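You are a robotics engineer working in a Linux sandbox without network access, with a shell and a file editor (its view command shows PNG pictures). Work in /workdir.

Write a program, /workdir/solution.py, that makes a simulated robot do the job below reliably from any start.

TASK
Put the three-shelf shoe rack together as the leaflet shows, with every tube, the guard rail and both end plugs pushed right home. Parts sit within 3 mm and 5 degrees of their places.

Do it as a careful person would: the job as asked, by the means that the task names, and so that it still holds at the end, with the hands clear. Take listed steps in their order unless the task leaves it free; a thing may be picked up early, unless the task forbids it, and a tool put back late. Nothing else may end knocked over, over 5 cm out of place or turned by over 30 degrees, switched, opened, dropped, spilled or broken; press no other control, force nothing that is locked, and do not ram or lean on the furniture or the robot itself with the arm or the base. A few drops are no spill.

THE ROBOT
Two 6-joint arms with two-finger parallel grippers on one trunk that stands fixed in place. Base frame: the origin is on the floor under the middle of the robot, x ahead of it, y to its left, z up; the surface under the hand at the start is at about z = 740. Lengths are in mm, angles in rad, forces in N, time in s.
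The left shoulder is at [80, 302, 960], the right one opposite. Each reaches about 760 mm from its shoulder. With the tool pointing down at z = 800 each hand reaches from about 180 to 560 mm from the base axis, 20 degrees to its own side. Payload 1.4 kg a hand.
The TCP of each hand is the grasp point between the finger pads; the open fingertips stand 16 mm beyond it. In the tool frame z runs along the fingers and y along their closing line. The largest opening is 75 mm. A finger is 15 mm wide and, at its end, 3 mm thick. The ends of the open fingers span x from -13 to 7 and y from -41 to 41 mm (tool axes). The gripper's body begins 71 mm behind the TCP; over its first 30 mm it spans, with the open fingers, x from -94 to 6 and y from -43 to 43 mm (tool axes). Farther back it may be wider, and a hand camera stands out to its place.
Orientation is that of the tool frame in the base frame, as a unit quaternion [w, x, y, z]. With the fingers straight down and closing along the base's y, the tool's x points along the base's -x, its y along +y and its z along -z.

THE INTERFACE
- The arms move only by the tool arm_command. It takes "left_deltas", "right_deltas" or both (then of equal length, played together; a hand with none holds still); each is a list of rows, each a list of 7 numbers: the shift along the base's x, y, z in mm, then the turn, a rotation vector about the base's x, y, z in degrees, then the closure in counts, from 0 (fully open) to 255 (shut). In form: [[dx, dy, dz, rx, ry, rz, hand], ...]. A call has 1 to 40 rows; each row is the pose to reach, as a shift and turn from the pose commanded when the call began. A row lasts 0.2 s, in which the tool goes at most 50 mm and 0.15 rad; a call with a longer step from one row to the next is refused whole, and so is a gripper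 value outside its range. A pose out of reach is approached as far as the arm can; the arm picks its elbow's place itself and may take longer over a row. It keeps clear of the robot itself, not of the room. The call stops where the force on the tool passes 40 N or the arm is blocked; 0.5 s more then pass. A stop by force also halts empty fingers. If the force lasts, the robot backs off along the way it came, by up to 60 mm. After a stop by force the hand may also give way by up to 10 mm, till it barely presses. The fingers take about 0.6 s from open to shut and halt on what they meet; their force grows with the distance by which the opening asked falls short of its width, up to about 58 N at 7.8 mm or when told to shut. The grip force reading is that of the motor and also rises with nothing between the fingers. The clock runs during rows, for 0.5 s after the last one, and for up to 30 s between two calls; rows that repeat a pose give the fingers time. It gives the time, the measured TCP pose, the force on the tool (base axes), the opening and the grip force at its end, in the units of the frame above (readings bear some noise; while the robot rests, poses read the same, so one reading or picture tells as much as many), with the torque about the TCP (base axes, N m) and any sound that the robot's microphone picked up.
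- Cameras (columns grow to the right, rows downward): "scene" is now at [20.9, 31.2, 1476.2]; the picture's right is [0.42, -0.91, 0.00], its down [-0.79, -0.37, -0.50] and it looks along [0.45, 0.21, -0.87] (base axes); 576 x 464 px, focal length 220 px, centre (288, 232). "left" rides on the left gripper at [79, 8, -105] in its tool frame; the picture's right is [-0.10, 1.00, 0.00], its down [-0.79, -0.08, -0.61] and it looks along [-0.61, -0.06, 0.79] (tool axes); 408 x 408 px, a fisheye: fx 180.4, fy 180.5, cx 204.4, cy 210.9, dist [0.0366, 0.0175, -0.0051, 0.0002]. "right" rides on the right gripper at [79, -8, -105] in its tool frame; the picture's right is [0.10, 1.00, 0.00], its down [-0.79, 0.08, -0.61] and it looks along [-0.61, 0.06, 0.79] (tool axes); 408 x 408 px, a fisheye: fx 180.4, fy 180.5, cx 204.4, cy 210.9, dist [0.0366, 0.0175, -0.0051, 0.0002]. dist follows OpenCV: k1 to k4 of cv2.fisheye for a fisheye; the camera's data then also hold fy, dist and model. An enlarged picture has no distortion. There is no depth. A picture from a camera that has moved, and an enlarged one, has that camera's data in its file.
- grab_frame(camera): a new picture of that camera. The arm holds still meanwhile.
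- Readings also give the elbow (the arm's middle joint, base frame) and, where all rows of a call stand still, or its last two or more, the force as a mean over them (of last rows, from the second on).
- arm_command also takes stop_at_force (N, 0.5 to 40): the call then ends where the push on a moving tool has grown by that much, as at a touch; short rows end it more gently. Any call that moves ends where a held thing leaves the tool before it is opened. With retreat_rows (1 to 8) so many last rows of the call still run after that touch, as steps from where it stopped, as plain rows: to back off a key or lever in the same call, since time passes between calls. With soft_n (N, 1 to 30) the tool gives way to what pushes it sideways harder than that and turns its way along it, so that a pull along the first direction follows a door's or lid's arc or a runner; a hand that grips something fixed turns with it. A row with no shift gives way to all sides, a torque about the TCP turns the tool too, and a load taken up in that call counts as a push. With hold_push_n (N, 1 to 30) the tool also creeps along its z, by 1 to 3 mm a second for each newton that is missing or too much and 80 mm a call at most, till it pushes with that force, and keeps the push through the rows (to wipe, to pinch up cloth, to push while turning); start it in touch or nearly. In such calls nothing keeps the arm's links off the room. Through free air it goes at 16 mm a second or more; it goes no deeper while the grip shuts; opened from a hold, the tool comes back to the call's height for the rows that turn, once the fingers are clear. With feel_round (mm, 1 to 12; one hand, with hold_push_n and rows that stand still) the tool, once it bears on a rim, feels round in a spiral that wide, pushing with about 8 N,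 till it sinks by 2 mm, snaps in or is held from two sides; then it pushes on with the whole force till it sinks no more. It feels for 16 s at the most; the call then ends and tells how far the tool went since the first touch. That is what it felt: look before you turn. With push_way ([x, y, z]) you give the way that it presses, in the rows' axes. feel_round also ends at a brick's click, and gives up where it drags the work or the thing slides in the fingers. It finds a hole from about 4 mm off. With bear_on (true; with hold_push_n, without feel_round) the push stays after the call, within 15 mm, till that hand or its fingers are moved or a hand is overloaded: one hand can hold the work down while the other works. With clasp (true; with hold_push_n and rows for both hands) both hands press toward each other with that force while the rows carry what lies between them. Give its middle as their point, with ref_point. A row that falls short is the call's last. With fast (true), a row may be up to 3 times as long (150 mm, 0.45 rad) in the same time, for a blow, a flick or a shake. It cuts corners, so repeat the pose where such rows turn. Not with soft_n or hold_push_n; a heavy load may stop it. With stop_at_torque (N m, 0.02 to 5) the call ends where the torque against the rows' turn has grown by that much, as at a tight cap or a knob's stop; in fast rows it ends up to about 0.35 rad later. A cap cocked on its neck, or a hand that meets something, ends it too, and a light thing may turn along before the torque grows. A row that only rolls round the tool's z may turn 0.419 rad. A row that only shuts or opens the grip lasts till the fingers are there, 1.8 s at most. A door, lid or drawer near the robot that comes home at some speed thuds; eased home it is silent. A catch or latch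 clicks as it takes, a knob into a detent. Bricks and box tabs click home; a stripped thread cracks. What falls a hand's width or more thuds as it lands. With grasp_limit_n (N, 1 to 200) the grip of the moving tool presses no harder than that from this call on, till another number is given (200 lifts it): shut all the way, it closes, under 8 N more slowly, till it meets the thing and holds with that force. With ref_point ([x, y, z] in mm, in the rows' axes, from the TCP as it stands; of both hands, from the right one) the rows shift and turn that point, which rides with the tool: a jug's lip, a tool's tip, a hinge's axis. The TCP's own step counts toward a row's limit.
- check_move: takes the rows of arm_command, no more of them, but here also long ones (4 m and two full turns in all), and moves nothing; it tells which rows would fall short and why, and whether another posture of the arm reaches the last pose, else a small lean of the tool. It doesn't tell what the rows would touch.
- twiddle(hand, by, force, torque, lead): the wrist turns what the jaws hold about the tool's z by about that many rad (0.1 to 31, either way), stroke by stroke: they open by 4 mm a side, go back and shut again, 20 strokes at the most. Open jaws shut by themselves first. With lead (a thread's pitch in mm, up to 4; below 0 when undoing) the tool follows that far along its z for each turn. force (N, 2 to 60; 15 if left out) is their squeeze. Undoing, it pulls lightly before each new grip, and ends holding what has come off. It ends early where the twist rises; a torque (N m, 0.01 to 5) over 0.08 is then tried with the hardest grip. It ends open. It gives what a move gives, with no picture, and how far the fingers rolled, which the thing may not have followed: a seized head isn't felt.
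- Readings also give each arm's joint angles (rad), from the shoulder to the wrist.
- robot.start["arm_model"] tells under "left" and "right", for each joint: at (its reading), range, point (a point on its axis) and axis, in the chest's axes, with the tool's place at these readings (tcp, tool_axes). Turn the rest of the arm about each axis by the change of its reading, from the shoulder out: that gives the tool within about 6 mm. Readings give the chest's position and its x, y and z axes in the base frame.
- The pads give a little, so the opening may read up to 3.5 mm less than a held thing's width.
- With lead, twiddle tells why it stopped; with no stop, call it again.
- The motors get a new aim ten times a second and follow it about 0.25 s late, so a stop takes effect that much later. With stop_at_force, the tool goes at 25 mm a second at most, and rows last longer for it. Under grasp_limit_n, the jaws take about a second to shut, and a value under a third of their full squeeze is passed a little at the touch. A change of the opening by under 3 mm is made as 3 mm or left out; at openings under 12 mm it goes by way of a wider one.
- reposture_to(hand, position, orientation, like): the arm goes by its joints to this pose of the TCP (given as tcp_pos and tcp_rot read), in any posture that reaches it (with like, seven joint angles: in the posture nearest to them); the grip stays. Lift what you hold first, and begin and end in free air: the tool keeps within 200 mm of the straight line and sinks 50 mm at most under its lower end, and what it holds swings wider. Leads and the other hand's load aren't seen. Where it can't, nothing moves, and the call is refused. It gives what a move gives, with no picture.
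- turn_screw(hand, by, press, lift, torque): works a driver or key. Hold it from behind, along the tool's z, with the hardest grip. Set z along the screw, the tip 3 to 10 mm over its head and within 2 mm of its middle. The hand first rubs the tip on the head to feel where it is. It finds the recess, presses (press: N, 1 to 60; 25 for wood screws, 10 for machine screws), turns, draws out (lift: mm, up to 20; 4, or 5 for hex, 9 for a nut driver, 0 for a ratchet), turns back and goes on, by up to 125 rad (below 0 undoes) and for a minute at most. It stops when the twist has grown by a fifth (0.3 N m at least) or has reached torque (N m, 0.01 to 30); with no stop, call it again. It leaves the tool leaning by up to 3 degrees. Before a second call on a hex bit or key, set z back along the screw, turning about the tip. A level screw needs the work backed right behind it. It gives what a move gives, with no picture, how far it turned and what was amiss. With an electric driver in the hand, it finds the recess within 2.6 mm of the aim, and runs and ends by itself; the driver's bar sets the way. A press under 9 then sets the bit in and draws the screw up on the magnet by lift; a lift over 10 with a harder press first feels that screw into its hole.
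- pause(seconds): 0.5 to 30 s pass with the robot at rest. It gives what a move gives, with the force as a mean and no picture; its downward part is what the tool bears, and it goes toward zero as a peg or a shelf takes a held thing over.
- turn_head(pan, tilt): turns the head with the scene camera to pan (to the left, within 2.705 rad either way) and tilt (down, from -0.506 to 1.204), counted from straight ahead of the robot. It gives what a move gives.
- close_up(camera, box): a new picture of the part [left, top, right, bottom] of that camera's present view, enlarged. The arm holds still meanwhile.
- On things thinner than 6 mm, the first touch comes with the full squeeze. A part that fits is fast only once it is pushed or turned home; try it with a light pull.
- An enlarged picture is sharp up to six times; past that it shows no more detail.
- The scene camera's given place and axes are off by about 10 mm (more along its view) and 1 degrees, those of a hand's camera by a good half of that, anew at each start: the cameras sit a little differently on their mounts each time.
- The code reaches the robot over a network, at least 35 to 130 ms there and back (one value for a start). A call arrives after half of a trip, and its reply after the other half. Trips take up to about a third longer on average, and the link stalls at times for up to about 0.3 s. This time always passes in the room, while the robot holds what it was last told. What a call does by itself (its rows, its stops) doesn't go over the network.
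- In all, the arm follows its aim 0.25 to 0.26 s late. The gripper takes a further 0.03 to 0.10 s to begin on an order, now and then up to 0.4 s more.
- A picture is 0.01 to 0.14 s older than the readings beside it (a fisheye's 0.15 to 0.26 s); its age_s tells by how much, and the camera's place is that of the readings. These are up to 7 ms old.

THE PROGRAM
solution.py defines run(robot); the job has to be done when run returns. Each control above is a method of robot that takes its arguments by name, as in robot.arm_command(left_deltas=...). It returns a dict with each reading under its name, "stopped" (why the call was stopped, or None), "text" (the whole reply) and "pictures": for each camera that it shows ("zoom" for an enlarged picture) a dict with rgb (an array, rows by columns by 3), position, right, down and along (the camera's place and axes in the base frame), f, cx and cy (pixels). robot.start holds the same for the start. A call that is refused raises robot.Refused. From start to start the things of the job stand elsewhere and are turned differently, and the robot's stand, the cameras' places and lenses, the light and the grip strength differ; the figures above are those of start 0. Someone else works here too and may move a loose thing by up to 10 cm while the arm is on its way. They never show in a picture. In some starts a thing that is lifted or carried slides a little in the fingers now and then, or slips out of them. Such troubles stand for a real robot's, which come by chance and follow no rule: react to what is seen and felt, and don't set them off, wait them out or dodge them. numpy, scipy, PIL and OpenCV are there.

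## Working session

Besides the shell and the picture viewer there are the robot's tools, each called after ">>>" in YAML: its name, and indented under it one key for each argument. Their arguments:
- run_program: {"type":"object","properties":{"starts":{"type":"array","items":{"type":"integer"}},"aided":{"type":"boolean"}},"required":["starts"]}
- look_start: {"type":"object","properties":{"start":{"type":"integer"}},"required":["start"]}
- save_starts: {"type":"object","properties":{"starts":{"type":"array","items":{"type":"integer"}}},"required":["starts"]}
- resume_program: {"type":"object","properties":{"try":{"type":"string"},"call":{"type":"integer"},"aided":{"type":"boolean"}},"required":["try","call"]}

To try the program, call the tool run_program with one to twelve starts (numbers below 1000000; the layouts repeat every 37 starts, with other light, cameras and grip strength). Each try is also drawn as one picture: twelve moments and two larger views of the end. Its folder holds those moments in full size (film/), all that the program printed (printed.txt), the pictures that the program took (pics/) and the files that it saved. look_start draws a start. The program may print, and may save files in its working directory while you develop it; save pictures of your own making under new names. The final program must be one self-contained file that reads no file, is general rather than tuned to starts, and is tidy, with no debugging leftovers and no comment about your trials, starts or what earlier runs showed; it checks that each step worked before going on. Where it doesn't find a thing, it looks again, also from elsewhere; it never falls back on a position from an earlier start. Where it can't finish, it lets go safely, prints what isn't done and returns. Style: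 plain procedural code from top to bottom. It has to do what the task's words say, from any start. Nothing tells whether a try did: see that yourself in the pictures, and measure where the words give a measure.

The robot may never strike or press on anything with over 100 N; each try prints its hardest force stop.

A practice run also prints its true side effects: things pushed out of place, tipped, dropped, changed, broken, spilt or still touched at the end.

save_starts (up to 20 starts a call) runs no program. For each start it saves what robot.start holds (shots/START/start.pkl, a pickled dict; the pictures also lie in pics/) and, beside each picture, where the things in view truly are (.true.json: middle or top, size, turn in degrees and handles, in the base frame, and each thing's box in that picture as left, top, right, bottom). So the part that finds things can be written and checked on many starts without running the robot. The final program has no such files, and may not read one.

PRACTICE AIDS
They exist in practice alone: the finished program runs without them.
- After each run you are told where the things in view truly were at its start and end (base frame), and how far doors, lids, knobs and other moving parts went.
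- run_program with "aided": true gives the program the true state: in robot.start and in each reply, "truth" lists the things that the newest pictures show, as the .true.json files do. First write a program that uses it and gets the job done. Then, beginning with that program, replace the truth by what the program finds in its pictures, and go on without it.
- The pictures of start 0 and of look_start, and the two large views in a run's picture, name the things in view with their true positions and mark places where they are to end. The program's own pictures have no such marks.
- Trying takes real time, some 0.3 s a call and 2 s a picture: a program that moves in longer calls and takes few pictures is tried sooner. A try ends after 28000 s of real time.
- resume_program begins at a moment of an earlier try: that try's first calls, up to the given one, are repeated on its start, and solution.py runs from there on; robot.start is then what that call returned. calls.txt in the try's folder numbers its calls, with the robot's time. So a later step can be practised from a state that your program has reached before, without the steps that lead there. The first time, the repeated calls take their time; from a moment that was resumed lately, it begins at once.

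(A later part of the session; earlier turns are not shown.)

```bash
cd /workdir && cat src/move.py
```

```text
# ---------------------------------------------------------------- moving
# The joints are soft, so every row leads the wanted posture by what friction
# and the held weight will take away again.

FRICTION = np.array([2.0, 0.0, 2.5, 2.5, 4.0, 4.0]) / 1000


def call(name, **arguments):
    try:
        reply = getattr(S['robot'], name)(**arguments)
    except S['robot'].Refused as refusal:
        raise Failed(f'{name} was refused: {refusal}')
    record(name, arguments, reply)  # DEV
    if 'left_tcp_pos' in reply:
        for hand in ('left', 'right'):
            read_arm(hand, reply)
    return reply


def play(hand, poses, **options):
    """Send the arm through poses, given as it reads them. Says whether it got through."""
    arm = S[hand]
    for first in range(0, len(poses), 40):
        part = poses[first:first + 40]
        steps = [gap_between(arm['command'], T) for T in part]
        rows = [[*map(float, s[:3]), *map(float, np.degrees(s[3:])), arm['closure']] for s in steps]
        reply = call('arm_command', **{hand + '_deltas': rows}, **options)
        short = reply['stopped'] or 'out of reach' in reply['text']
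        arm['command'] = chain(hand, arm['q'])[0] if short else part[-1]
        if arm['held'] and (arm['gap'] < 4 or 'left the tool' in str(reply['stopped'])):
            arm['held'] = None
            raise Failed(f'a part slipped out of the {hand} hand')
        if short:
            return False
    return True


def give(hand, q, force, point):
    """How far the joints yield to the reaction of a force (N) that acts at a point of the tool."""
    T, axes, points = chain(hand, q)
    return jacobian(T @ shift(*point), axes, points)[:3].T @ force / 1000 / STIFFNESS


def drag(hand, q):
    """Each joint's lag from friction, and its sag under what the hand holds."""
    held = S[hand]['held']
    friction = FRICTION + [0, 0.65e-3 * abs(own_weight(*chain(hand, q))[1]) + 1e-4, 0, 0, 0, 0]
    return friction, give(hand, q, held['weight'] * UP, held['centre']) if held else 0 * q


def follow(hand, path, touch=False, rest=1):
    """Take the joints along a list of postures. With `touch`, the way may end against something."""
    arm, last = S[hand], S[hand]['q']
    friction, sag = drag(hand, last)
    lead = posture(hand, arm['command'])[0] - last - sag
    way = np.clip(lead / friction, -1, 1)
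    strain = lead - way * friction
    rows = []
    for k, q in enumerate(path):
        friction, sag = drag(hand, q)
        way, last = np.clip(way + (q - last) / 0.0006, -1, 1), q
        rows.append(q + friction * way + sag + strain * max(0, 1 - (k + 1) / min(len(path), 4)))
    through = play(hand, [chain(hand, q)[0] for q in rows + rows[-1:] * rest])
    if through and not touch:
        arm['command'] = chain(hand, arm['q'] + rows[-1] - last)[0]
    miss = gap_between(chain(hand, last)[0], chain(hand, arm['q'])[0])  # DEV
    DEV['log'][-1]['miss'] = miss  # DEV
    if np.linalg.norm(miss[:3]) > 4 and not touch: note('  missed by', hand, miss[:3], np.degrees(miss[3:]))  # DEV
    return through


def paced(hand, path, pace):
    """Postures along path(0..1), eased at both ends, with the tool going at most `pace` mm a row."""
    s = np.linspace(0, 1, 25)
    poses = [chain(hand, path(v))[0] for v in s]
    steps = np.array([gap_between(A, B) for A, B in zip(poses, poses[1:])])
    cost = np.maximum(np.linalg.norm(steps[:, :3], axis=1), 320 * np.linalg.norm(steps[:, 3:], axis=1)) / pace
    done = np.r_[0, np.cumsum(cost + 1e-9)]
    count = int(np.ceil(done[-1]))
    share = np.cumsum(np.convolve(np.ones(count), np.ones(min(count, 3))))
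    return [path(v) for v in np.interp(share / share[-1] * done[-1], done, s)]


def line(hand, target, pace=25.0, touch=False, rest=1):
    """Straight move of the true tool to `target`."""
    first, last = chain(hand, S[hand]['q'])[0], chain(hand, reach(hand, target))[0]
    return follow(hand, paced(hand, lambda s: posture(hand, blend(first, last, s))[0], pace), touch, rest)


def swing(hand, postures, pace=35.0):
    """Move by the joints through some postures."""
    corners = [S[hand]['q'], *postures]
    path = sum((paced(hand, lambda s: a + s * (b - a), pace) for a, b in zip(corners, corners[1:])), [])
    if not follow(hand, path) and np.abs(S[hand]['q'] - corners[-1]).max() > 0.06:
        raise Failed(f'the {hand} arm was stopped on its way')


def settle(hand, target, point=(0, 0, 0), within=(0.8, 2.0), tries=4, pace=12.0):
    """Work against friction till `point` of the tool is where `target` has it."""
    for _ in range(tries):
        now = where(hand)
        error = put(target, point) - put(now, point)
        upright = np.linalg.norm(gap_between(now, target)[3:]) < 0.012
        if np.linalg.norm(error[:2]) < within[0] and abs(error[2]) < within[1] and upright:
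            break
        line(hand, shift(*(0.85 * error)) @ now if upright else blend(now, target, 0.9), min(pace, 0.5 + np.linalg.norm(error) / 2))
    return put(target, point) - put(where(hand), point)


def press(hand, force, point=(0, 0, 0), hold=3):
    """One push with so many newtons from where the tool stands, eased off again within the call."""
    q = S[hand]['q']
    first, rest = posture(hand, S[hand]['command'])[0], q + drag(hand, q)[1]
    last = rest + give(hand, q, force, point)
    grow = paced(hand, lambda s: first + s * (last - first), 25.0)
    fall = paced(hand, lambda s: last + s * (rest - last), 30.0)
    return play(hand, [chain(hand, p)[0] for p in grow + grow[-1:] * hold + fall + fall[-1:] * 2])


def fingers(hand, opening, rows=3):
    S[hand]['closure'] = int(round(255 * (1 - opening / FULL_OPEN)))
    play(hand, [S[hand]['command']] * rows)
    return S[hand]['gap']


# ---------------------------------------------------------------- keeping clear
# Things are boxes in S['boxes']; the arm, and what it holds, is a set of balls.

FINGER_BALLS = np.array([[-3, 1, 8, 8], [-7, 2, -10, 10], [-14, 4, -30, 14], [-14, 12, -55, 18], [-50, 12, -58, 18]])
BODY_BALLS = np.array([[-22, 16, -92, 30], [-22, -16, -92, 30], [-66, 16, -92, 30], [-66, -16, -92, 30],
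                       [-44, 0, -140, 38], [-44, 0, -190, 45]])
WRIST = np.array([-44, 0, -166.0])
CAMERA_BALLS = np.array([[84, 8, -112, 18], [58, 8, -126, 10], [35, 8, -135, 10], [12, 8, -143, 10]])
OWN_BODY = dict(plate=(inv(shift(0, 0, 430)), np.array([161, 465, 430])),
                left=(inv(shift(55, 300, 900)), np.array([67, 55, 108])),
                right=(inv(shift(55, -300, 900)), np.array([67, 55, 108])))
NOTHING = np.zeros((1, 3)), np.zeros(1)
FIRST_FINGER_BALL = 7 + len(BODY_BALLS) + len(CAMERA_BALLS)


def box(name, T, half):
    S['boxes'][name] = inv(T), np.array(half, float)


def block(name, low, high):
    box(name, shift(*np.add(low, high) / 2), np.subtract(high, low) / 2)


def balls(hand, q, gap, held):
    T, _, points, _ = true_chain(hand, q)
    finger = FINGER_BALLS + [0, gap / 2, 0, 0]
    own = np.vstack([BODY_BALLS, CAMERA_BALLS * [1, 1 if hand == 'left' else -1, 1, 1], finger, finger * [1, -1, 1, 1]]
                    + ([held['balls']] if held else []))
    motor = points[4] + 22 * unit(points[4] - put(T, WRIST))
    links = np.vstack([np.linspace(points[2], points[3], 6), motor])
    return np.vstack([links, put(T, own[:, :3])]), np.r_[np.full(len(links), 44.0), own[:, 3]]


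def distances(points, boxes=None):
    """Distance of every point (columns) from every box (rows); negative inside."""
    frames, halves = map(np.array, zip(*(boxes or S['boxes']).values()))
    out = np.abs(points @ frames[:, :3, :3].transpose(0, 2, 1) + frames[:, None, :3, 3]) - halves[:, None]
    return np.linalg.norm(np.maximum(out, 0), axis=2) + np.minimum(out.max(2), 0)


def present_balls(hand):
    arm = S[hand]
    if arm.get('balls for') is not arm['q']:
        arm['balls for'], arm['balls'] = arm['q'], balls(hand, arm['q'], arm['gap'], arm['held'])
    return arm['balls']


def clearance(hand, q, gap, held=None, skip=(), other=None):
    """Least distance of the arm from things and from the other arm. Fingers and load may touch those in `skip`."""
    centres, radii = balls(hand, q, gap, held)
    places, sizes = other or present_balls(OTHER[hand])
    apart = np.vstack([distances(centres), (cdist(places, centres) - sizes[:, None]).min(0)]) - radii
    apart[[name in skip for name in (*S['boxes'], 'other arm')], FIRST_FINGER_BALL:] = np.inf
    S['nearest'] = (*S['boxes'], 'other arm')[apart.min(1).argmin()], apart.min(0).argmin()  # DEV
    as_read = centres + put(chain(hand, q)[0], BODY_BALLS[0, :3]) - centres[7]
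    own = (distances(as_read, OWN_BODY) - radii)[:, :FIRST_FINGER_BALL + 2 * len(FINGER_BALLS)]
    if 2 * own.min() < apart.min(): S['nearest'] = 'own', own.min(0).argmin()  # DEV
    return min(apart.min(), 2 * own.min())


def detours(hand, q):
    """Postures above this one, and nearer to the arm's foot or farther from it."""
    T = chain(hand, q)[0]
    inward = unit((S[hand]['point'][0] - T[:3, 3]) * [1, 1, 0])
    found = [posture(hand, shift(*(up * UP + back * inward)) @ T) for up in (0, 40, 90, 160, 240, 320) for back in (0, 70, 150, 240, -90)]
    return [p for p, margin in found[1:] if margin > 0.02]


def strays(hand, start, goal, count):
    """Postures scattered round the straight way between two others."""
    chance, found = np.random.default_rng(count), []
    for _ in range(8 * count):
        q = start + chance.uniform(-0.1, 1.1) * (goal - start) + chance.normal(size=6) * chance.uniform(0.05, 0.35)
        again, margin = posture(hand, chain(hand, q)[0])
        if len(found) < count and margin > 0.02 and np.abs(again - q).max() < 0.05:
            found.append(q)
    return found


def route(hand, goal, room=22.0):
    """Short way to a posture that keeps `room` clear, or as nearly so as can be found."""
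    arm = S[hand]
    ends = [arm['q'], goal]

    def free(q):
        return clearance(hand, q, arm['gap'], arm['held'])

    at_ends = [free(q) for q in ends]

    def shortfall(q):
        return min(room, *[c - 1 + 0.12 * np.linalg.norm((q - end) * 400) for c, end in zip(at_ends, ends)]) - free(q)

    def leg_shortfall(a, b, steps):
        worst = 1.0
        for s in sorted(np.linspace(0, 1, steps)[1:-1], key=lambda s: (2.5 * s + 0.25) % 0.5):
            worst = max(worst, shortfall(a + s * (b - a)))
            if worst > room - 6:
                return np.inf
        return worst - 1

    nodes, checked = list(ends), {}
    for more in (lambda: [], lambda: detours(hand, ends[0]) + detours(hand, goal), lambda: strays(hand, *ends, 120)):
        nodes += [q for q in more() if shortfall(q) < 4]
        lengths = cdist(*[np.array(nodes) * [500, 500, 400, 200, 200, 100]] * 2)
        cost = lengths + 60
        for (a, b), worst in checked.items():
            cost[a, b] = cost[b, a] = cost[a, b] + 60 * worst
        for _ in range(900):
            total, before = dijkstra(cost, indices=1, return_predecessors=True)
            way = [0]
            while np.isfinite(total[0]) and way[-1] != 1:
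                way.append(before[way[-1]])
            legs = [tuple(sorted(leg)) for leg in zip(way, way[1:])]
            unknown = [leg for leg in sorted(legs) if leg not in checked]
            if not unknown:
                break
            a, b = unknown[0]
            checked[a, b] = leg_shortfall(nodes[a], nodes[b], int(lengths[a, b] / 22) + 3)
            cost[a, b] = cost[b, a] = cost[a, b] + 60 * checked[a, b]
        if legs and not unknown and (len(nodes) > 90 or sum(checked[leg] for leg in legs) < 2):
            break
    if not legs or unknown:
        raise Failed(f'the {hand} arm finds no free way')
    if len(legs) > 3 or sum(checked[leg] for leg in legs) > 2: note('  tight route', [round(checked[leg]) for leg in legs], len(nodes), len(checked), round(total[0]), np.array(at_ends))  # DEV
    return [nodes[k] for k in way[1:]]


def travel(hand, target, pace=35.0):
    swing(hand, route(hand, reach(hand, target)), pace)


def ease(hand, poses, gap, held=None, skip=(), least=-9.0, other=None):
    """1 if the poses lie well within reach and clear of things, 0 if one is at a limit or touches."""
    worst = 1.0
    for T in poses:
        q, margin = joints_for(hand, T, 2)
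        worst = min(worst, margin / 0.12)
        if worst > least:
            worst = min(worst, clearance(hand, q, gap, held, skip, other) / 18)
        if worst <= least:
            break
    return worst


def easiest(options, rate, least=-9.0):
    """The option with the best rate(option, least) less its cost, and that worth. Options are (cost, option)."""
    best = None
    for cost, option in sorted(options, key=lambda o: o[0]):
        if 1 - cost <= least:
            break
        worth = rate(option, least + cost) - cost
        if worth > least:
            best, least = option, worth
    return best, least


def load(pose, weight, centre, balls, rests=()):
    """What the hand holds: the part's pose in the tool frame, its weight, its balls, and poses to leave it at."""
    return dict(pose=pose, weight=weight, centre=put(pose, centre), balls=np.c_[put(pose, balls[:, :3]), balls[:, 3]],
                own=(weight, centre, balls), rests=rests)


def take_up(hand, T, part, rests=None):
    """Note that the hand now holds the part that stood at T."""
    S[hand]['held'] = load(inv(where(hand)) @ T, *part, rests or [T])
    map_things()


def held_at(hand):
    return where(hand) @ S[hand]['held']['pose']


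def seen_held(hand, T):
    """Note where the held part was seen."""
    held = S[hand]['held']
    S[hand]['held'] = load(inv(where(hand)) @ T, *held['own'], held['rests'])


def tool_for(hand, T):
    """Tool pose that puts the held part at T."""
    return T @ inv(S[hand]['held']['pose'])


def in_sight(hand, G, point, skip=()):
    """1 if the hand's camera has a good view of a point with the tool at G, 0 if it barely shows."""
    C = G @ S[hand]['mount'] @ nudge(S[hand]['x'][MOUNT])
    aside = np.degrees(np.arccos(unit(put(inv(C), point))[2]))
    apart = distances(np.linspace(C[:3, 3], point, 30)[2:-4])[[name not in skip for name in S['boxes']]]
    return min(1, (62 - aside) / 5, (apart.min() - 3) / 8)


def draw_away(hand, way, pace):
    """Straight along `way`, by as much of it as the arm can reach."""
    ways = [s * way for s in np.linspace(0, 1, 11)[1:] if joints_for(hand, shift(*s * way) @ where(hand), 2)[1] > 0.02]
    if ways:
        line(hand, shift(*ways[-1]) @ where(hand), pace)


def rise(hand, by, pace):
    draw_away(hand, by * UP, pace)


def back_off(hand, by=45.0, pace=15.0):
    draw_away(hand, -by * where(hand)[:3, 2], pace)
```

```bash
cd /workdir && cat src/see.py src/shelves.py
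```

```text
# ---------------------------------------------------------------- cameras

def camera_pose(picture):
    axes = np.c_[picture['right'], picture['down'], picture['along']]
    return rigid(Rotation.from_matrix(axes).as_matrix(), picture['position'])


def eye(name):
    """Camera-from-table transform, as well as it is known now."""
    return inv(S['scene'] if name == 'scene' else camera_of(name))


def pixels(picture, v):
    """Where points in the camera's frame show in a picture."""
    v = np.asarray(v, float)
    if picture.get('model') == 'fisheye':
        r = np.hypot(v[..., 0], v[..., 1]) + 1e-9
        angle = np.arctan2(r, v[..., 2])
        scale = angle * np.polyval([*picture['dist'][::-1], 1], np.minimum(angle, 1.6) ** 2) / r
    else:
        scale = 1 / np.maximum(v[..., 2], 1e-3)
    return np.stack([picture['f'] * scale * v[..., 0] + picture['cx'],
                     picture.get('fy', picture['f']) * scale * v[..., 1] + picture['cy']], -1)


def rays(picture, u):
    x = (u[..., 0] - picture['cx']) / picture['f']
    y = (u[..., 1] - picture['cy']) / picture.get('fy', picture['f'])
    r = np.hypot(x, y) + 1e-9
    if picture.get('model') == 'fisheye':
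        t = np.linspace(0, 1.6, 400)
        angle = np.interp(r, t * np.polyval([*picture['dist'][::-1], 1], t ** 2), t)
    else:
        angle = np.arctan(r)
    return np.stack([x / r * np.sin(angle), y / r * np.sin(angle), np.cos(angle)], -1)


def on_plane(picture, T, u):
    """Where pixels meet the xy plane of T (camera-from-plane), in T's coordinates."""
    X = inv(T)
    d = rays(picture, u) @ X[:3, :3].T
    t = -X[2, 3] / np.where(np.abs(d[..., 2]) < 1e-9, 1e-9, d[..., 2])
    return X[:3, 3] + d * np.where(t > 0, t, 1e6)[..., None]


def sample(picture, v):
    """Colours at a 2-D array of points in the camera's frame, and which are in view."""
    u = np.clip(pixels(picture, v) - 0.5, -1e4, 1e4).astype(np.float32)
    height, width = picture['rgb'].shape[:2]
    inside = (u[..., 0] > 1) & (u[..., 0] < width - 2) & (u[..., 1] > 1) & (u[..., 1] < height - 2)
    colours = cv2.remap(picture['rgb'].astype(np.float32), u[..., 0], u[..., 1], cv2.INTER_CUBIC,
                        borderMode=cv2.BORDER_REPLICATE)
    return colours.clip(0, 255), inside


def grid(x0, x1, y0, y1, spacing, z=0.0):
    x, y = np.meshgrid(np.arange(x0, x1 + 1e-6, spacing), np.arange(y0, y1 + 1e-6, spacing))
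    return np.stack([x, y, np.full_like(x, z)], -1)


def whole_view(name):
    picture = call('grab_frame', camera=name)['pictures'][name]
    picture['from'] = eye(name) if 'scene' in S else None
    return picture


def close_view(name, points, margin=8.0):
    """Enlarged picture round some points of the table frame, or None if they are out of view."""
    lens = S['lenses'][name]
    size = np.array(lens['rgb'].shape[1::-1])
    v = put(eye(name), np.reshape(points, (-1, 3)))
    v = v[v[:, 2] > 0.42 * np.linalg.norm(v, axis=1)]
    u = pixels(lens, v)
    u = u[(u > 0).all(1) & (u < size).all(1)]
    if not len(u):
        return None
    pad = margin * lens['f'] / (v[:, 2] if name == 'scene' else np.linalg.norm(v, axis=1)).min()
    middle, half = (u.min(0) + u.max(0)) / 2, np.maximum(np.ptp(u, axis=0) / 2 + pad, 14)
    border = 0 if name == 'scene' else 7
    low, high = np.maximum(middle - half, border), np.minimum(middle + half, size - border)
    picture = call('close_up', camera=name, box=[int(round(b)) for b in (*low, *high)])['pictures']['zoom']
    picture['eye'], picture['from'] = name, eye(name)
    return picture


def peak(score):
    """Sub-pixel place of the best score, and that score; -1 if it lies on the border."""
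    j, i = np.unravel_index(np.argmax(score), score.shape)
    if not (0 < j < score.shape[0] - 1 and 0 < i < score.shape[1] - 1):
        return np.array([i, j], float), -1.0
    w = score[j - 1:j + 2, i - 1:i + 2].astype(float)
    slope = np.array([w[1, 2] - w[1, 0], w[2, 1] - w[0, 1]]) / 2
    mixed = (w[2, 2] + w[0, 0] - w[0, 2] - w[2, 0]) / 4
    bend = np.array([[w[1, 2] + w[1, 0] - 2 * w[1, 1], mixed], [mixed, w[2, 1] + w[0, 1] - 2 * w[1, 1]]])
    return np.array([i, j]) + np.clip(-np.linalg.solve(bend - 1e-9 * np.eye(2), slope), -1, 1), score[j, i]


def ring_scores(picture, T, centre, reach, radius, wall, spacing, outer=0.6):
    """How well a rim round a dark bore fits at every place near `centre` in the xy plane of T."""
    k = int(round(reach / spacing))
    n = k + int((radius + wall) / spacing) + 2
    colours, inside = sample(picture, put(T, grid(-n, n, -n, n, 1) * spacing + centre))
    light = np.log(colours.max(2) + 15)

    def at(r, angle):
        M = np.float32([[1, 0, n - k + r * np.cos(angle) / spacing], [0, 1, n - k + r * np.sin(angle) / spacing]])
        return cv2.warpAffine(light, M, (2 * k + 1, 2 * k + 1), flags=cv2.INTER_LINEAR | cv2.WARP_INVERSE_MAP)
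    score = 0
    for angle in np.arange(24) * np.pi / 12:
        rim = at(radius, angle)
        score = score + np.tanh((rim - at(radius - wall, angle)) / 0.25)
        score = score + outer * np.tanh((rim - at(radius + wall, angle)) / 0.25)
    return score / 24 / (1 + outer) * inside[n - k:n + k + 1, n - k:n + k + 1]


def find_ring(picture, T, centre, reach, radius=6.8, wall=1.9, outer=0.6):
    centre = np.array(centre, float)
    for reach, spacing in ((reach, 0.5), (1.5, 0.25)):
        scores, k = ring_scores(picture, T, centre, reach, radius, wall, spacing, outer), round(reach / spacing)
        tops = np.argwhere((scores == cv2.dilate(scores, np.ones((3, 3), np.uint8)))[1:-1, 1:-1]) + 1
        if not len(tops):
            return centre, -1.0
        j, i = max(tops, key=lambda u: scores[tuple(u)] - 0.12 * ((u - k) ** 2).sum() / k ** 2)
        u, score = peak(scores[j - 1:j + 2, i - 1:i + 2])
        centre[:2] += (u - 1 + [i, j] - k) * spacing
    return centre, score


# ---------------------------------------------------------------- prints

def learn_print(pictures, T, half_x, half_y, spacing=0.6):
    """Flat copy of a printed face (table-from-face T), from pictures that show it."""
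    total, weight = 0, 1e-6
    for picture in pictures:
        colours, inside = sample(picture, put(eye(picture['eye']) @ T, grid(-half_x, half_x, -half_y, half_y, spacing)))
        share = np.minimum(cv2.distanceTransform(inside.astype(np.uint8), cv2.DIST_L2, 3), 40)[..., None]
        total, weight = total + colours * share, weight + share
    return dict(rgb=(total / weight).astype(np.float32), half=np.array([half_x, half_y]), spacing=spacing)


def detail(image, size):
    image = np.sqrt(image.astype(np.float32).clip(0))
    return cv2.GaussianBlur(image, (0, 0), 0.8) - cv2.GaussianBlur(image, (0, 0), size)


def match_print(picture, T, copy, reach, half=11, shrink=1):
    """Points of a print (camera-from-face T) and the pixels where they are truly seen."""
    height, width = np.array(picture['rgb'].shape[:2]) // shrink
    image = cv2.resize(picture['rgb'][:height * shrink, :width * shrink], (width, height), interpolation=cv2.INTER_AREA)
    fine = (grid(0, 2 * width - 1, 0, 2 * height - 1, 1)[..., :2] + 0.5) * shrink / 2
    place = on_plane(picture, T, fine)[..., :2]
    inside = (np.abs(place) < copy['half']).all(2)
    nothing = np.zeros((0, 3)), np.zeros((0, 2))
    if inside.sum() < 2000:
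        return nothing
    place = ((place + copy['half']) / copy['spacing']).clip(-1e4, 1e4).astype(np.float32)
    footprint = np.median(np.minimum(*[np.linalg.norm(np.gradient(place, axis=a), axis=2)[inside] for a in (0, 1)]))
    source = cv2.GaussianBlur(copy['rgb'], (0, 0), max(0.3, 0.5 * footprint))
    model = cv2.remap(source, place[..., 0], place[..., 1], cv2.INTER_LINEAR, borderMode=cv2.BORDER_REPLICATE)
    model = detail(cv2.resize(model, (width, height), interpolation=cv2.INTER_AREA), 0.6 * half)
    image = cv2.copyMakeBorder(detail(image, 0.6 * half), reach, reach, reach, reach, cv2.BORDER_CONSTANT)
    usable = cv2.erode(inside[::2, ::2].astype(np.uint8), np.ones((2 * half + 1,) * 2, np.uint8), borderValue=0)
    stride = max(2 * half // 3, int(np.sqrt(usable.sum() / 120)))
    expected, seen = [], []
    for j, i in np.argwhere(usable[::stride, ::stride]) * stride:
        patch = model[j - half:j + half + 1, i - half:i + half + 1]
        weak, strong = np.linalg.eigvalsh(np.cov(np.diff(patch, axis=1)[1:].ravel(), np.diff(patch, axis=0)[:, 1:].ravel()))
        if weak < max(0.004, 0.06 * strong):
            continue
        window = image[j - half:j + half + 1 + 2 * reach, i - half:i + half + 1 + 2 * reach]
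        u, score = peak(cv2.matchTemplate(window, patch, cv2.TM_CCOEFF_NORMED))
        if score > 0.62:
            expected.append([i, j])
            seen.append(u - reach + [i, j])
    if not seen:
        return nothing
    return on_plane(picture, T, (np.array(expected) + 0.5) * shrink), (np.array(seen) + 0.5) * shrink


def agreeing(picture, T, points, seen, within):
    """The matches that are displaced alike, so that stray ones are left out."""
    if len(points) < 4:
        return points[:0], seen[:0]
    moved = seen - pixels(picture, put(T, points))
    apart = np.linalg.norm(seen[:, None] - seen, axis=2)
    alike = np.linalg.norm(moved[:, None] - moved, axis=2) < within + 0.07 * apart
    keep = alike[alike.sum(1).argmax()]
    return points[keep], seen[keep]


def fit(misses, prior, tolerance):
    """Small pose change that brings the misses (pixels) to zero, its information, and the misses left."""
    weight = np.linalg.cholesky(np.linalg.inv(prior)).T
    x = np.zeros(6)
    scales = np.array([0.1, 0.1, 0.1, 3e-4, 3e-4, 3e-4])
    for wide in (8, 4, 2, 1, 1, 1):
        r = misses(x)
        J = np.array([misses(x + d) - r for d in np.diag(scales)]).T / scales
        w = 1 / (tolerance ** 2 + (r / wide) ** 2)
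        information = J.T @ (J * w[:, None])
        x = x - np.linalg.solve(information + weight.T @ weight, J.T @ (w * r) + weight.T @ weight @ x)
    return x, information, misses(x)


def spread(mm, degrees):
    return np.diag(np.r_[np.broadcast_to(mm, 3), np.radians(np.broadcast_to(degrees, 3))] ** 2)


def face_points(T, copy):
    return put(T, grid(-copy['half'][0], copy['half'][0], -copy['half'][1], copy['half'][1], 15).reshape(-1, 3))


def track_print(pictures, T, copy, prior, rough=False):
    """Pose of a printed face near T, and the number of patches that bear it out."""
    count = 0
    for reach, shrink, tolerance in ((14, 3, 2.0), (6, 2, 1.0), (3, 1, 0.35))[0 if rough else 1:]:
        found = []
        for picture in pictures:
            C = eye(picture['eye'])
            points, seen = match_print(picture, C @ T, copy, reach, 11 if shrink == 1 else 8, shrink)
            found.append((picture, C, *agreeing(picture, C @ T, points, seen, 2.5 * shrink)))
        if sum(len(f[2]) for f in found) < 6:
            count = 0
            continue
        x, _, left = fit(lambda x: np.concatenate([(pixels(p, put(C @ T @ nudge(x), points)) - seen).ravel()
                                                   for p, C, points, seen in found]), prior, tolerance)
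        T = T @ nudge(x)
        count = int((np.linalg.norm(left.reshape(-1, 2), axis=1) < 2 * tolerance).sum())
    return T, count


def learn_point(hand, picture, point, seen):
    """Teach the arm that its camera shows a known point of the table frame where it had placed `seen`."""
    C, pixel = picture['from'], pixels(picture, put(picture['from'], seen))
    x, information, _ = fit(lambda x: pixels(picture, put(inv(nudge(x)) @ C, point)) - pixel, spread(30, 0.01), 0.25 * picture['f'] / put(C, point)[2])
    learn_arm(hand, inv(C) @ nudge(x), np.linalg.inv(information + np.linalg.inv(spread(100, 30))))
    picture['from'] = eye(hand)


def locate_hand(hand, faces, rough=False):
    """Find the hand's camera against shelf prints at known places and teach that to the arm."""
    copy, C = S['print'], eye(hand)
    H = camera_slopes(hand)
    prior = 4 * H @ S[hand]['cov'] @ H.T + spread(1.0, 0.15)
    start = C

    def improve(pairs, reach, shrink, tolerance):
        found = []
        for picture, T in pairs:
            points, seen = match_print(picture, C @ T, copy, reach, 11 if reach < 5 else 8, shrink)
            points, seen = agreeing(picture, C @ T, points, seen, 2.5 * shrink)
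            found.append((picture, put(T, points), seen))
        if sum(len(f[1]) for f in found) < 8:
            return C, None, 0
        x, information, left = fit(lambda x: np.concatenate([(pixels(p, put(inv(nudge(x)) @ start, points)) - seen).ravel()
                                                             for p, points, seen in found]), prior, tolerance)
        good = int((np.linalg.norm(left.reshape(-1, 2), axis=1) < 2 * tolerance).sum())
        return inv(nudge(x)) @ start, information, good

    if rough:
        picture = whole_view(hand)
        for reach, tolerance in ((24, 2.0), (6, 0.7)):
            C, _, good = improve([(picture, T) for T in faces], reach, 1, tolerance)
    pairs = []
    for T in faces:
        points = face_points(T, copy)
        v = put(C, points)
        points = points[v[:, 2] > 0.58 * np.linalg.norm(v, axis=1)]
        if len(points) > 40 and len(pairs) < 2:
            pairs.append((close_view(hand, points, 0), T))
    pairs = [pair for pair in pairs if pair[0] is not None]
    C, _, good = improve(pairs, 7, 2, 1.0)
    C, information, good = improve(pairs, 3, 1, 0.35)
    note('locate', hand, len(pairs), good, twist(start @ inv(C)) * [1, 1, 1, 57.3, 57.3, 57.3])  # DEV
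    if good < 15:
        return False
    learn_arm(hand, inv(C), np.linalg.inv(information * 12 / good + np.linalg.inv(spread(30, 5))) + spread(0.1, 0.015))
    return True


# ---------------------------------------------------------------- the shelves
# A shelf's frame lies in the plane of its socket rims, with x along its length.

RIM_Z = 778.0
HALF_LENGTH, HALF_WIDTH = 211.4, 114.1
SOCKETS = np.array([[a * HALF_LENGTH, b * HALF_WIDTH, 0.0] for a in (-1, 1) for b in (-1, 1)])
PRINT_FACE = shift(z=-5.1)
PRINT_HALF = (180.0, 95.0)


def table_map(picture, z, spacing):
    """The table as seen from above at height z; rows run along y, columns along x."""
    points = grid(60, 1000, -450, 1050, spacing, z)
    return sample(picture, put(eye('scene'), points))[0], points


def clear_shelf_guess(picture):
    """Rough pose of the shelf whose blue print shows best as a whole."""
    colours, points = table_map(picture, RIM_Z - 5, 3.0)
    r, g, b = np.moveaxis(colours + 5, 2, 0)
    printed = ((b > 1.45 * r) | (r > 1.9 * g) | (g > 2.2 * b)) & (colours.max(2) > 50)
    printed = cv2.morphologyEx(printed.astype(np.uint8), cv2.MORPH_CLOSE, np.ones((9, 9), np.uint8))
    guesses = []
    for outline in cv2.findContours(printed, cv2.RETR_EXTERNAL, cv2.CHAIN_APPROX_SIMPLE)[0]:
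        (i, j), sides, angle = cv2.minAreaRect(outline)
        yaw = np.radians(angle + 90 * (sides[1] > sides[0]))
        miss = np.abs(3.0 * np.sort(sides) - [206, 370]).sum()
        guesses.append((miss, flat(*(points[0, 0, :2] + 3.0 * np.array([i, j])), RIM_Z, (yaw + np.pi / 2) % np.pi - np.pi / 2)))
    return [T for miss, T in sorted(guesses, key=lambda guess: guess[0]) if miss < 70]


def shelf_by_sockets(T):
    """Exact pose of a shelf from its four socket rims, and the pictures used."""
    C, found, pictures = eye('scene'), [], []
    for end in (SOCKETS[:2], SOCKETS[2:]):
        picture = close_view('scene', put(T, np.r_[end, end * [-0.1, 1, 1]]), 25)
        pictures.append(picture)
        for socket in end:
            centre, score = find_ring(picture, C @ T, socket, 24)
            if score < 0.68:
                return None, pictures
            found.append((picture, socket, pixels(picture, put(C @ T, centre))))
    x, _, left = fit(lambda x: np.concatenate([pixels(p, put(C @ T @ nudge(x), socket)) - seen for p, socket, seen in found]),
                     spread(30, 3), 0.3)
    return (T @ nudge(x) if np.abs(left).max() < 1.0 else None), pictures


def search_print(picture, z, near=None, reach=160.0):
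    """Rough poses of flat shelves at rim height z, best first, from a scene picture."""
    spacing = 4.0
    colours, points = table_map(picture, z - 5, spacing / 2)
    image = detail(cv2.resize(colours, None, fx=0.5, fy=0.5, interpolation=cv2.INTER_AREA), 8)
    copy = S['print']
    small = cv2.GaussianBlur(copy['rgb'], (0, 0), 3)
    found = []
    for yaw in np.radians(np.arange(0, 360, 5)):
        if near is not None and np.cos(yaw - yaw_of(near)) < 0.6:
            continue
        local = put(inv(flat(0, 0, 0, yaw)), grid(-204, 204, -204, 204, spacing))[..., :2]
        mask = (np.abs(local) < copy['half'] - 4).all(2).astype(np.float32)
        u = ((local + copy['half']) / copy['spacing']).astype(np.float32)
        model = detail(cv2.remap(small, u[..., 0], u[..., 1], cv2.INTER_LINEAR, borderMode=cv2.BORDER_REFLECT), 8) * mask[..., None]
        energy = cv2.matchTemplate((image ** 2).sum(2), mask, cv2.TM_CCORR).clip(0)
        size = (model ** 2).sum()
        score = cv2.matchTemplate(image, model, cv2.TM_CCORR) / np.sqrt(size * (energy + 0.1 * size))
        for _ in range(3):
            j, i = np.unravel_index(score.argmax(), score.shape)
            centre = points[0, 0, :2] + 205 + spacing * np.array([i, j])
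            if near is None or np.linalg.norm(centre - near[:2, 3]) < reach:
                found.append((score[j, i], flat(*centre, z, yaw)))
            score[max(j - 40, 0):j + 40, max(i - 40, 0):i + 40] = -1
    best = []
    for score, T in sorted(found, key=lambda f: -f[0]):
        if score > 0.3 and all(np.linalg.norm(T[:2, 3] - B[:2, 3]) > 200 for B in best):
            note('search', round(score, 2), T[:2, 3], np.degrees(yaw_of(T)))  # DEV
            best.append(T)
    return best


def see_shelf(T, prior, rough=False):
    """Pose of a shelf near T from the scene camera, or None."""
    picture = close_view('scene', face_points(T @ PRINT_FACE, S['print']), 20 if rough else 5)
    if picture is None:
        return None
    face, count = track_print([picture], T @ PRINT_FACE, S['print'], prior, rough)
    note('see_shelf', count, twist(face @ inv(PRINT_FACE)) * [1, 1, 1, 57.3, 57.3, 57.3])  # DEV
    return face @ inv(PRINT_FACE) if count >= 14 else None


def levelled(T):
    return flat(*T[:2, 3], T[2, 3], yaw_of(T))


def survey_shelves():
    """Learn the print from a shelf in clear view, find all three, and level the table frame on them."""
    picture = whole_view('scene')
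    for guess in clear_shelf_guess(picture):
        first, pictures = shelf_by_sockets(guess)
        if first is not None:
            break
    else:
        return None
    S['print'] = learn_print(pictures, first @ PRINT_FACE, *PRINT_HALF)
    shelves = [see_shelf(T, spread(25, 3), True) for T in search_print(picture, first[2, 3])[:3]]
    if len(shelves) < 3 or any(T is None for T in shelves):
        return None
    corners = np.vstack([put(T, SOCKETS * 0.7) for T in shelves])
    normal = np.linalg.svd(corners - corners.mean(0))[2][2]
    level = about(S['scene'][:3, 3], np.cross(normal * np.sign(normal[2]), UP))
    level = shift(z=RIM_Z - put(level, corners)[:, 2].mean()) @ level
    S['scene'] = level @ S['scene']
    note('level', put(level, corners)[:, 2] - RIM_Z)  # DEV
    return sorted((see_shelf_on(levelled(level @ T), RIM_Z) for T in shelves), key=lambda T: T[1, 3])


def see_shelf_on(T, z, rough=False):
    """Pose of a shelf that is known to lie level with its rims at height z."""
    return see_shelf(flat(*T[:2, 3], z, yaw_of(T)), spread([20, 20, 0.01], [0.001, 0.001, 4]), rough)
```

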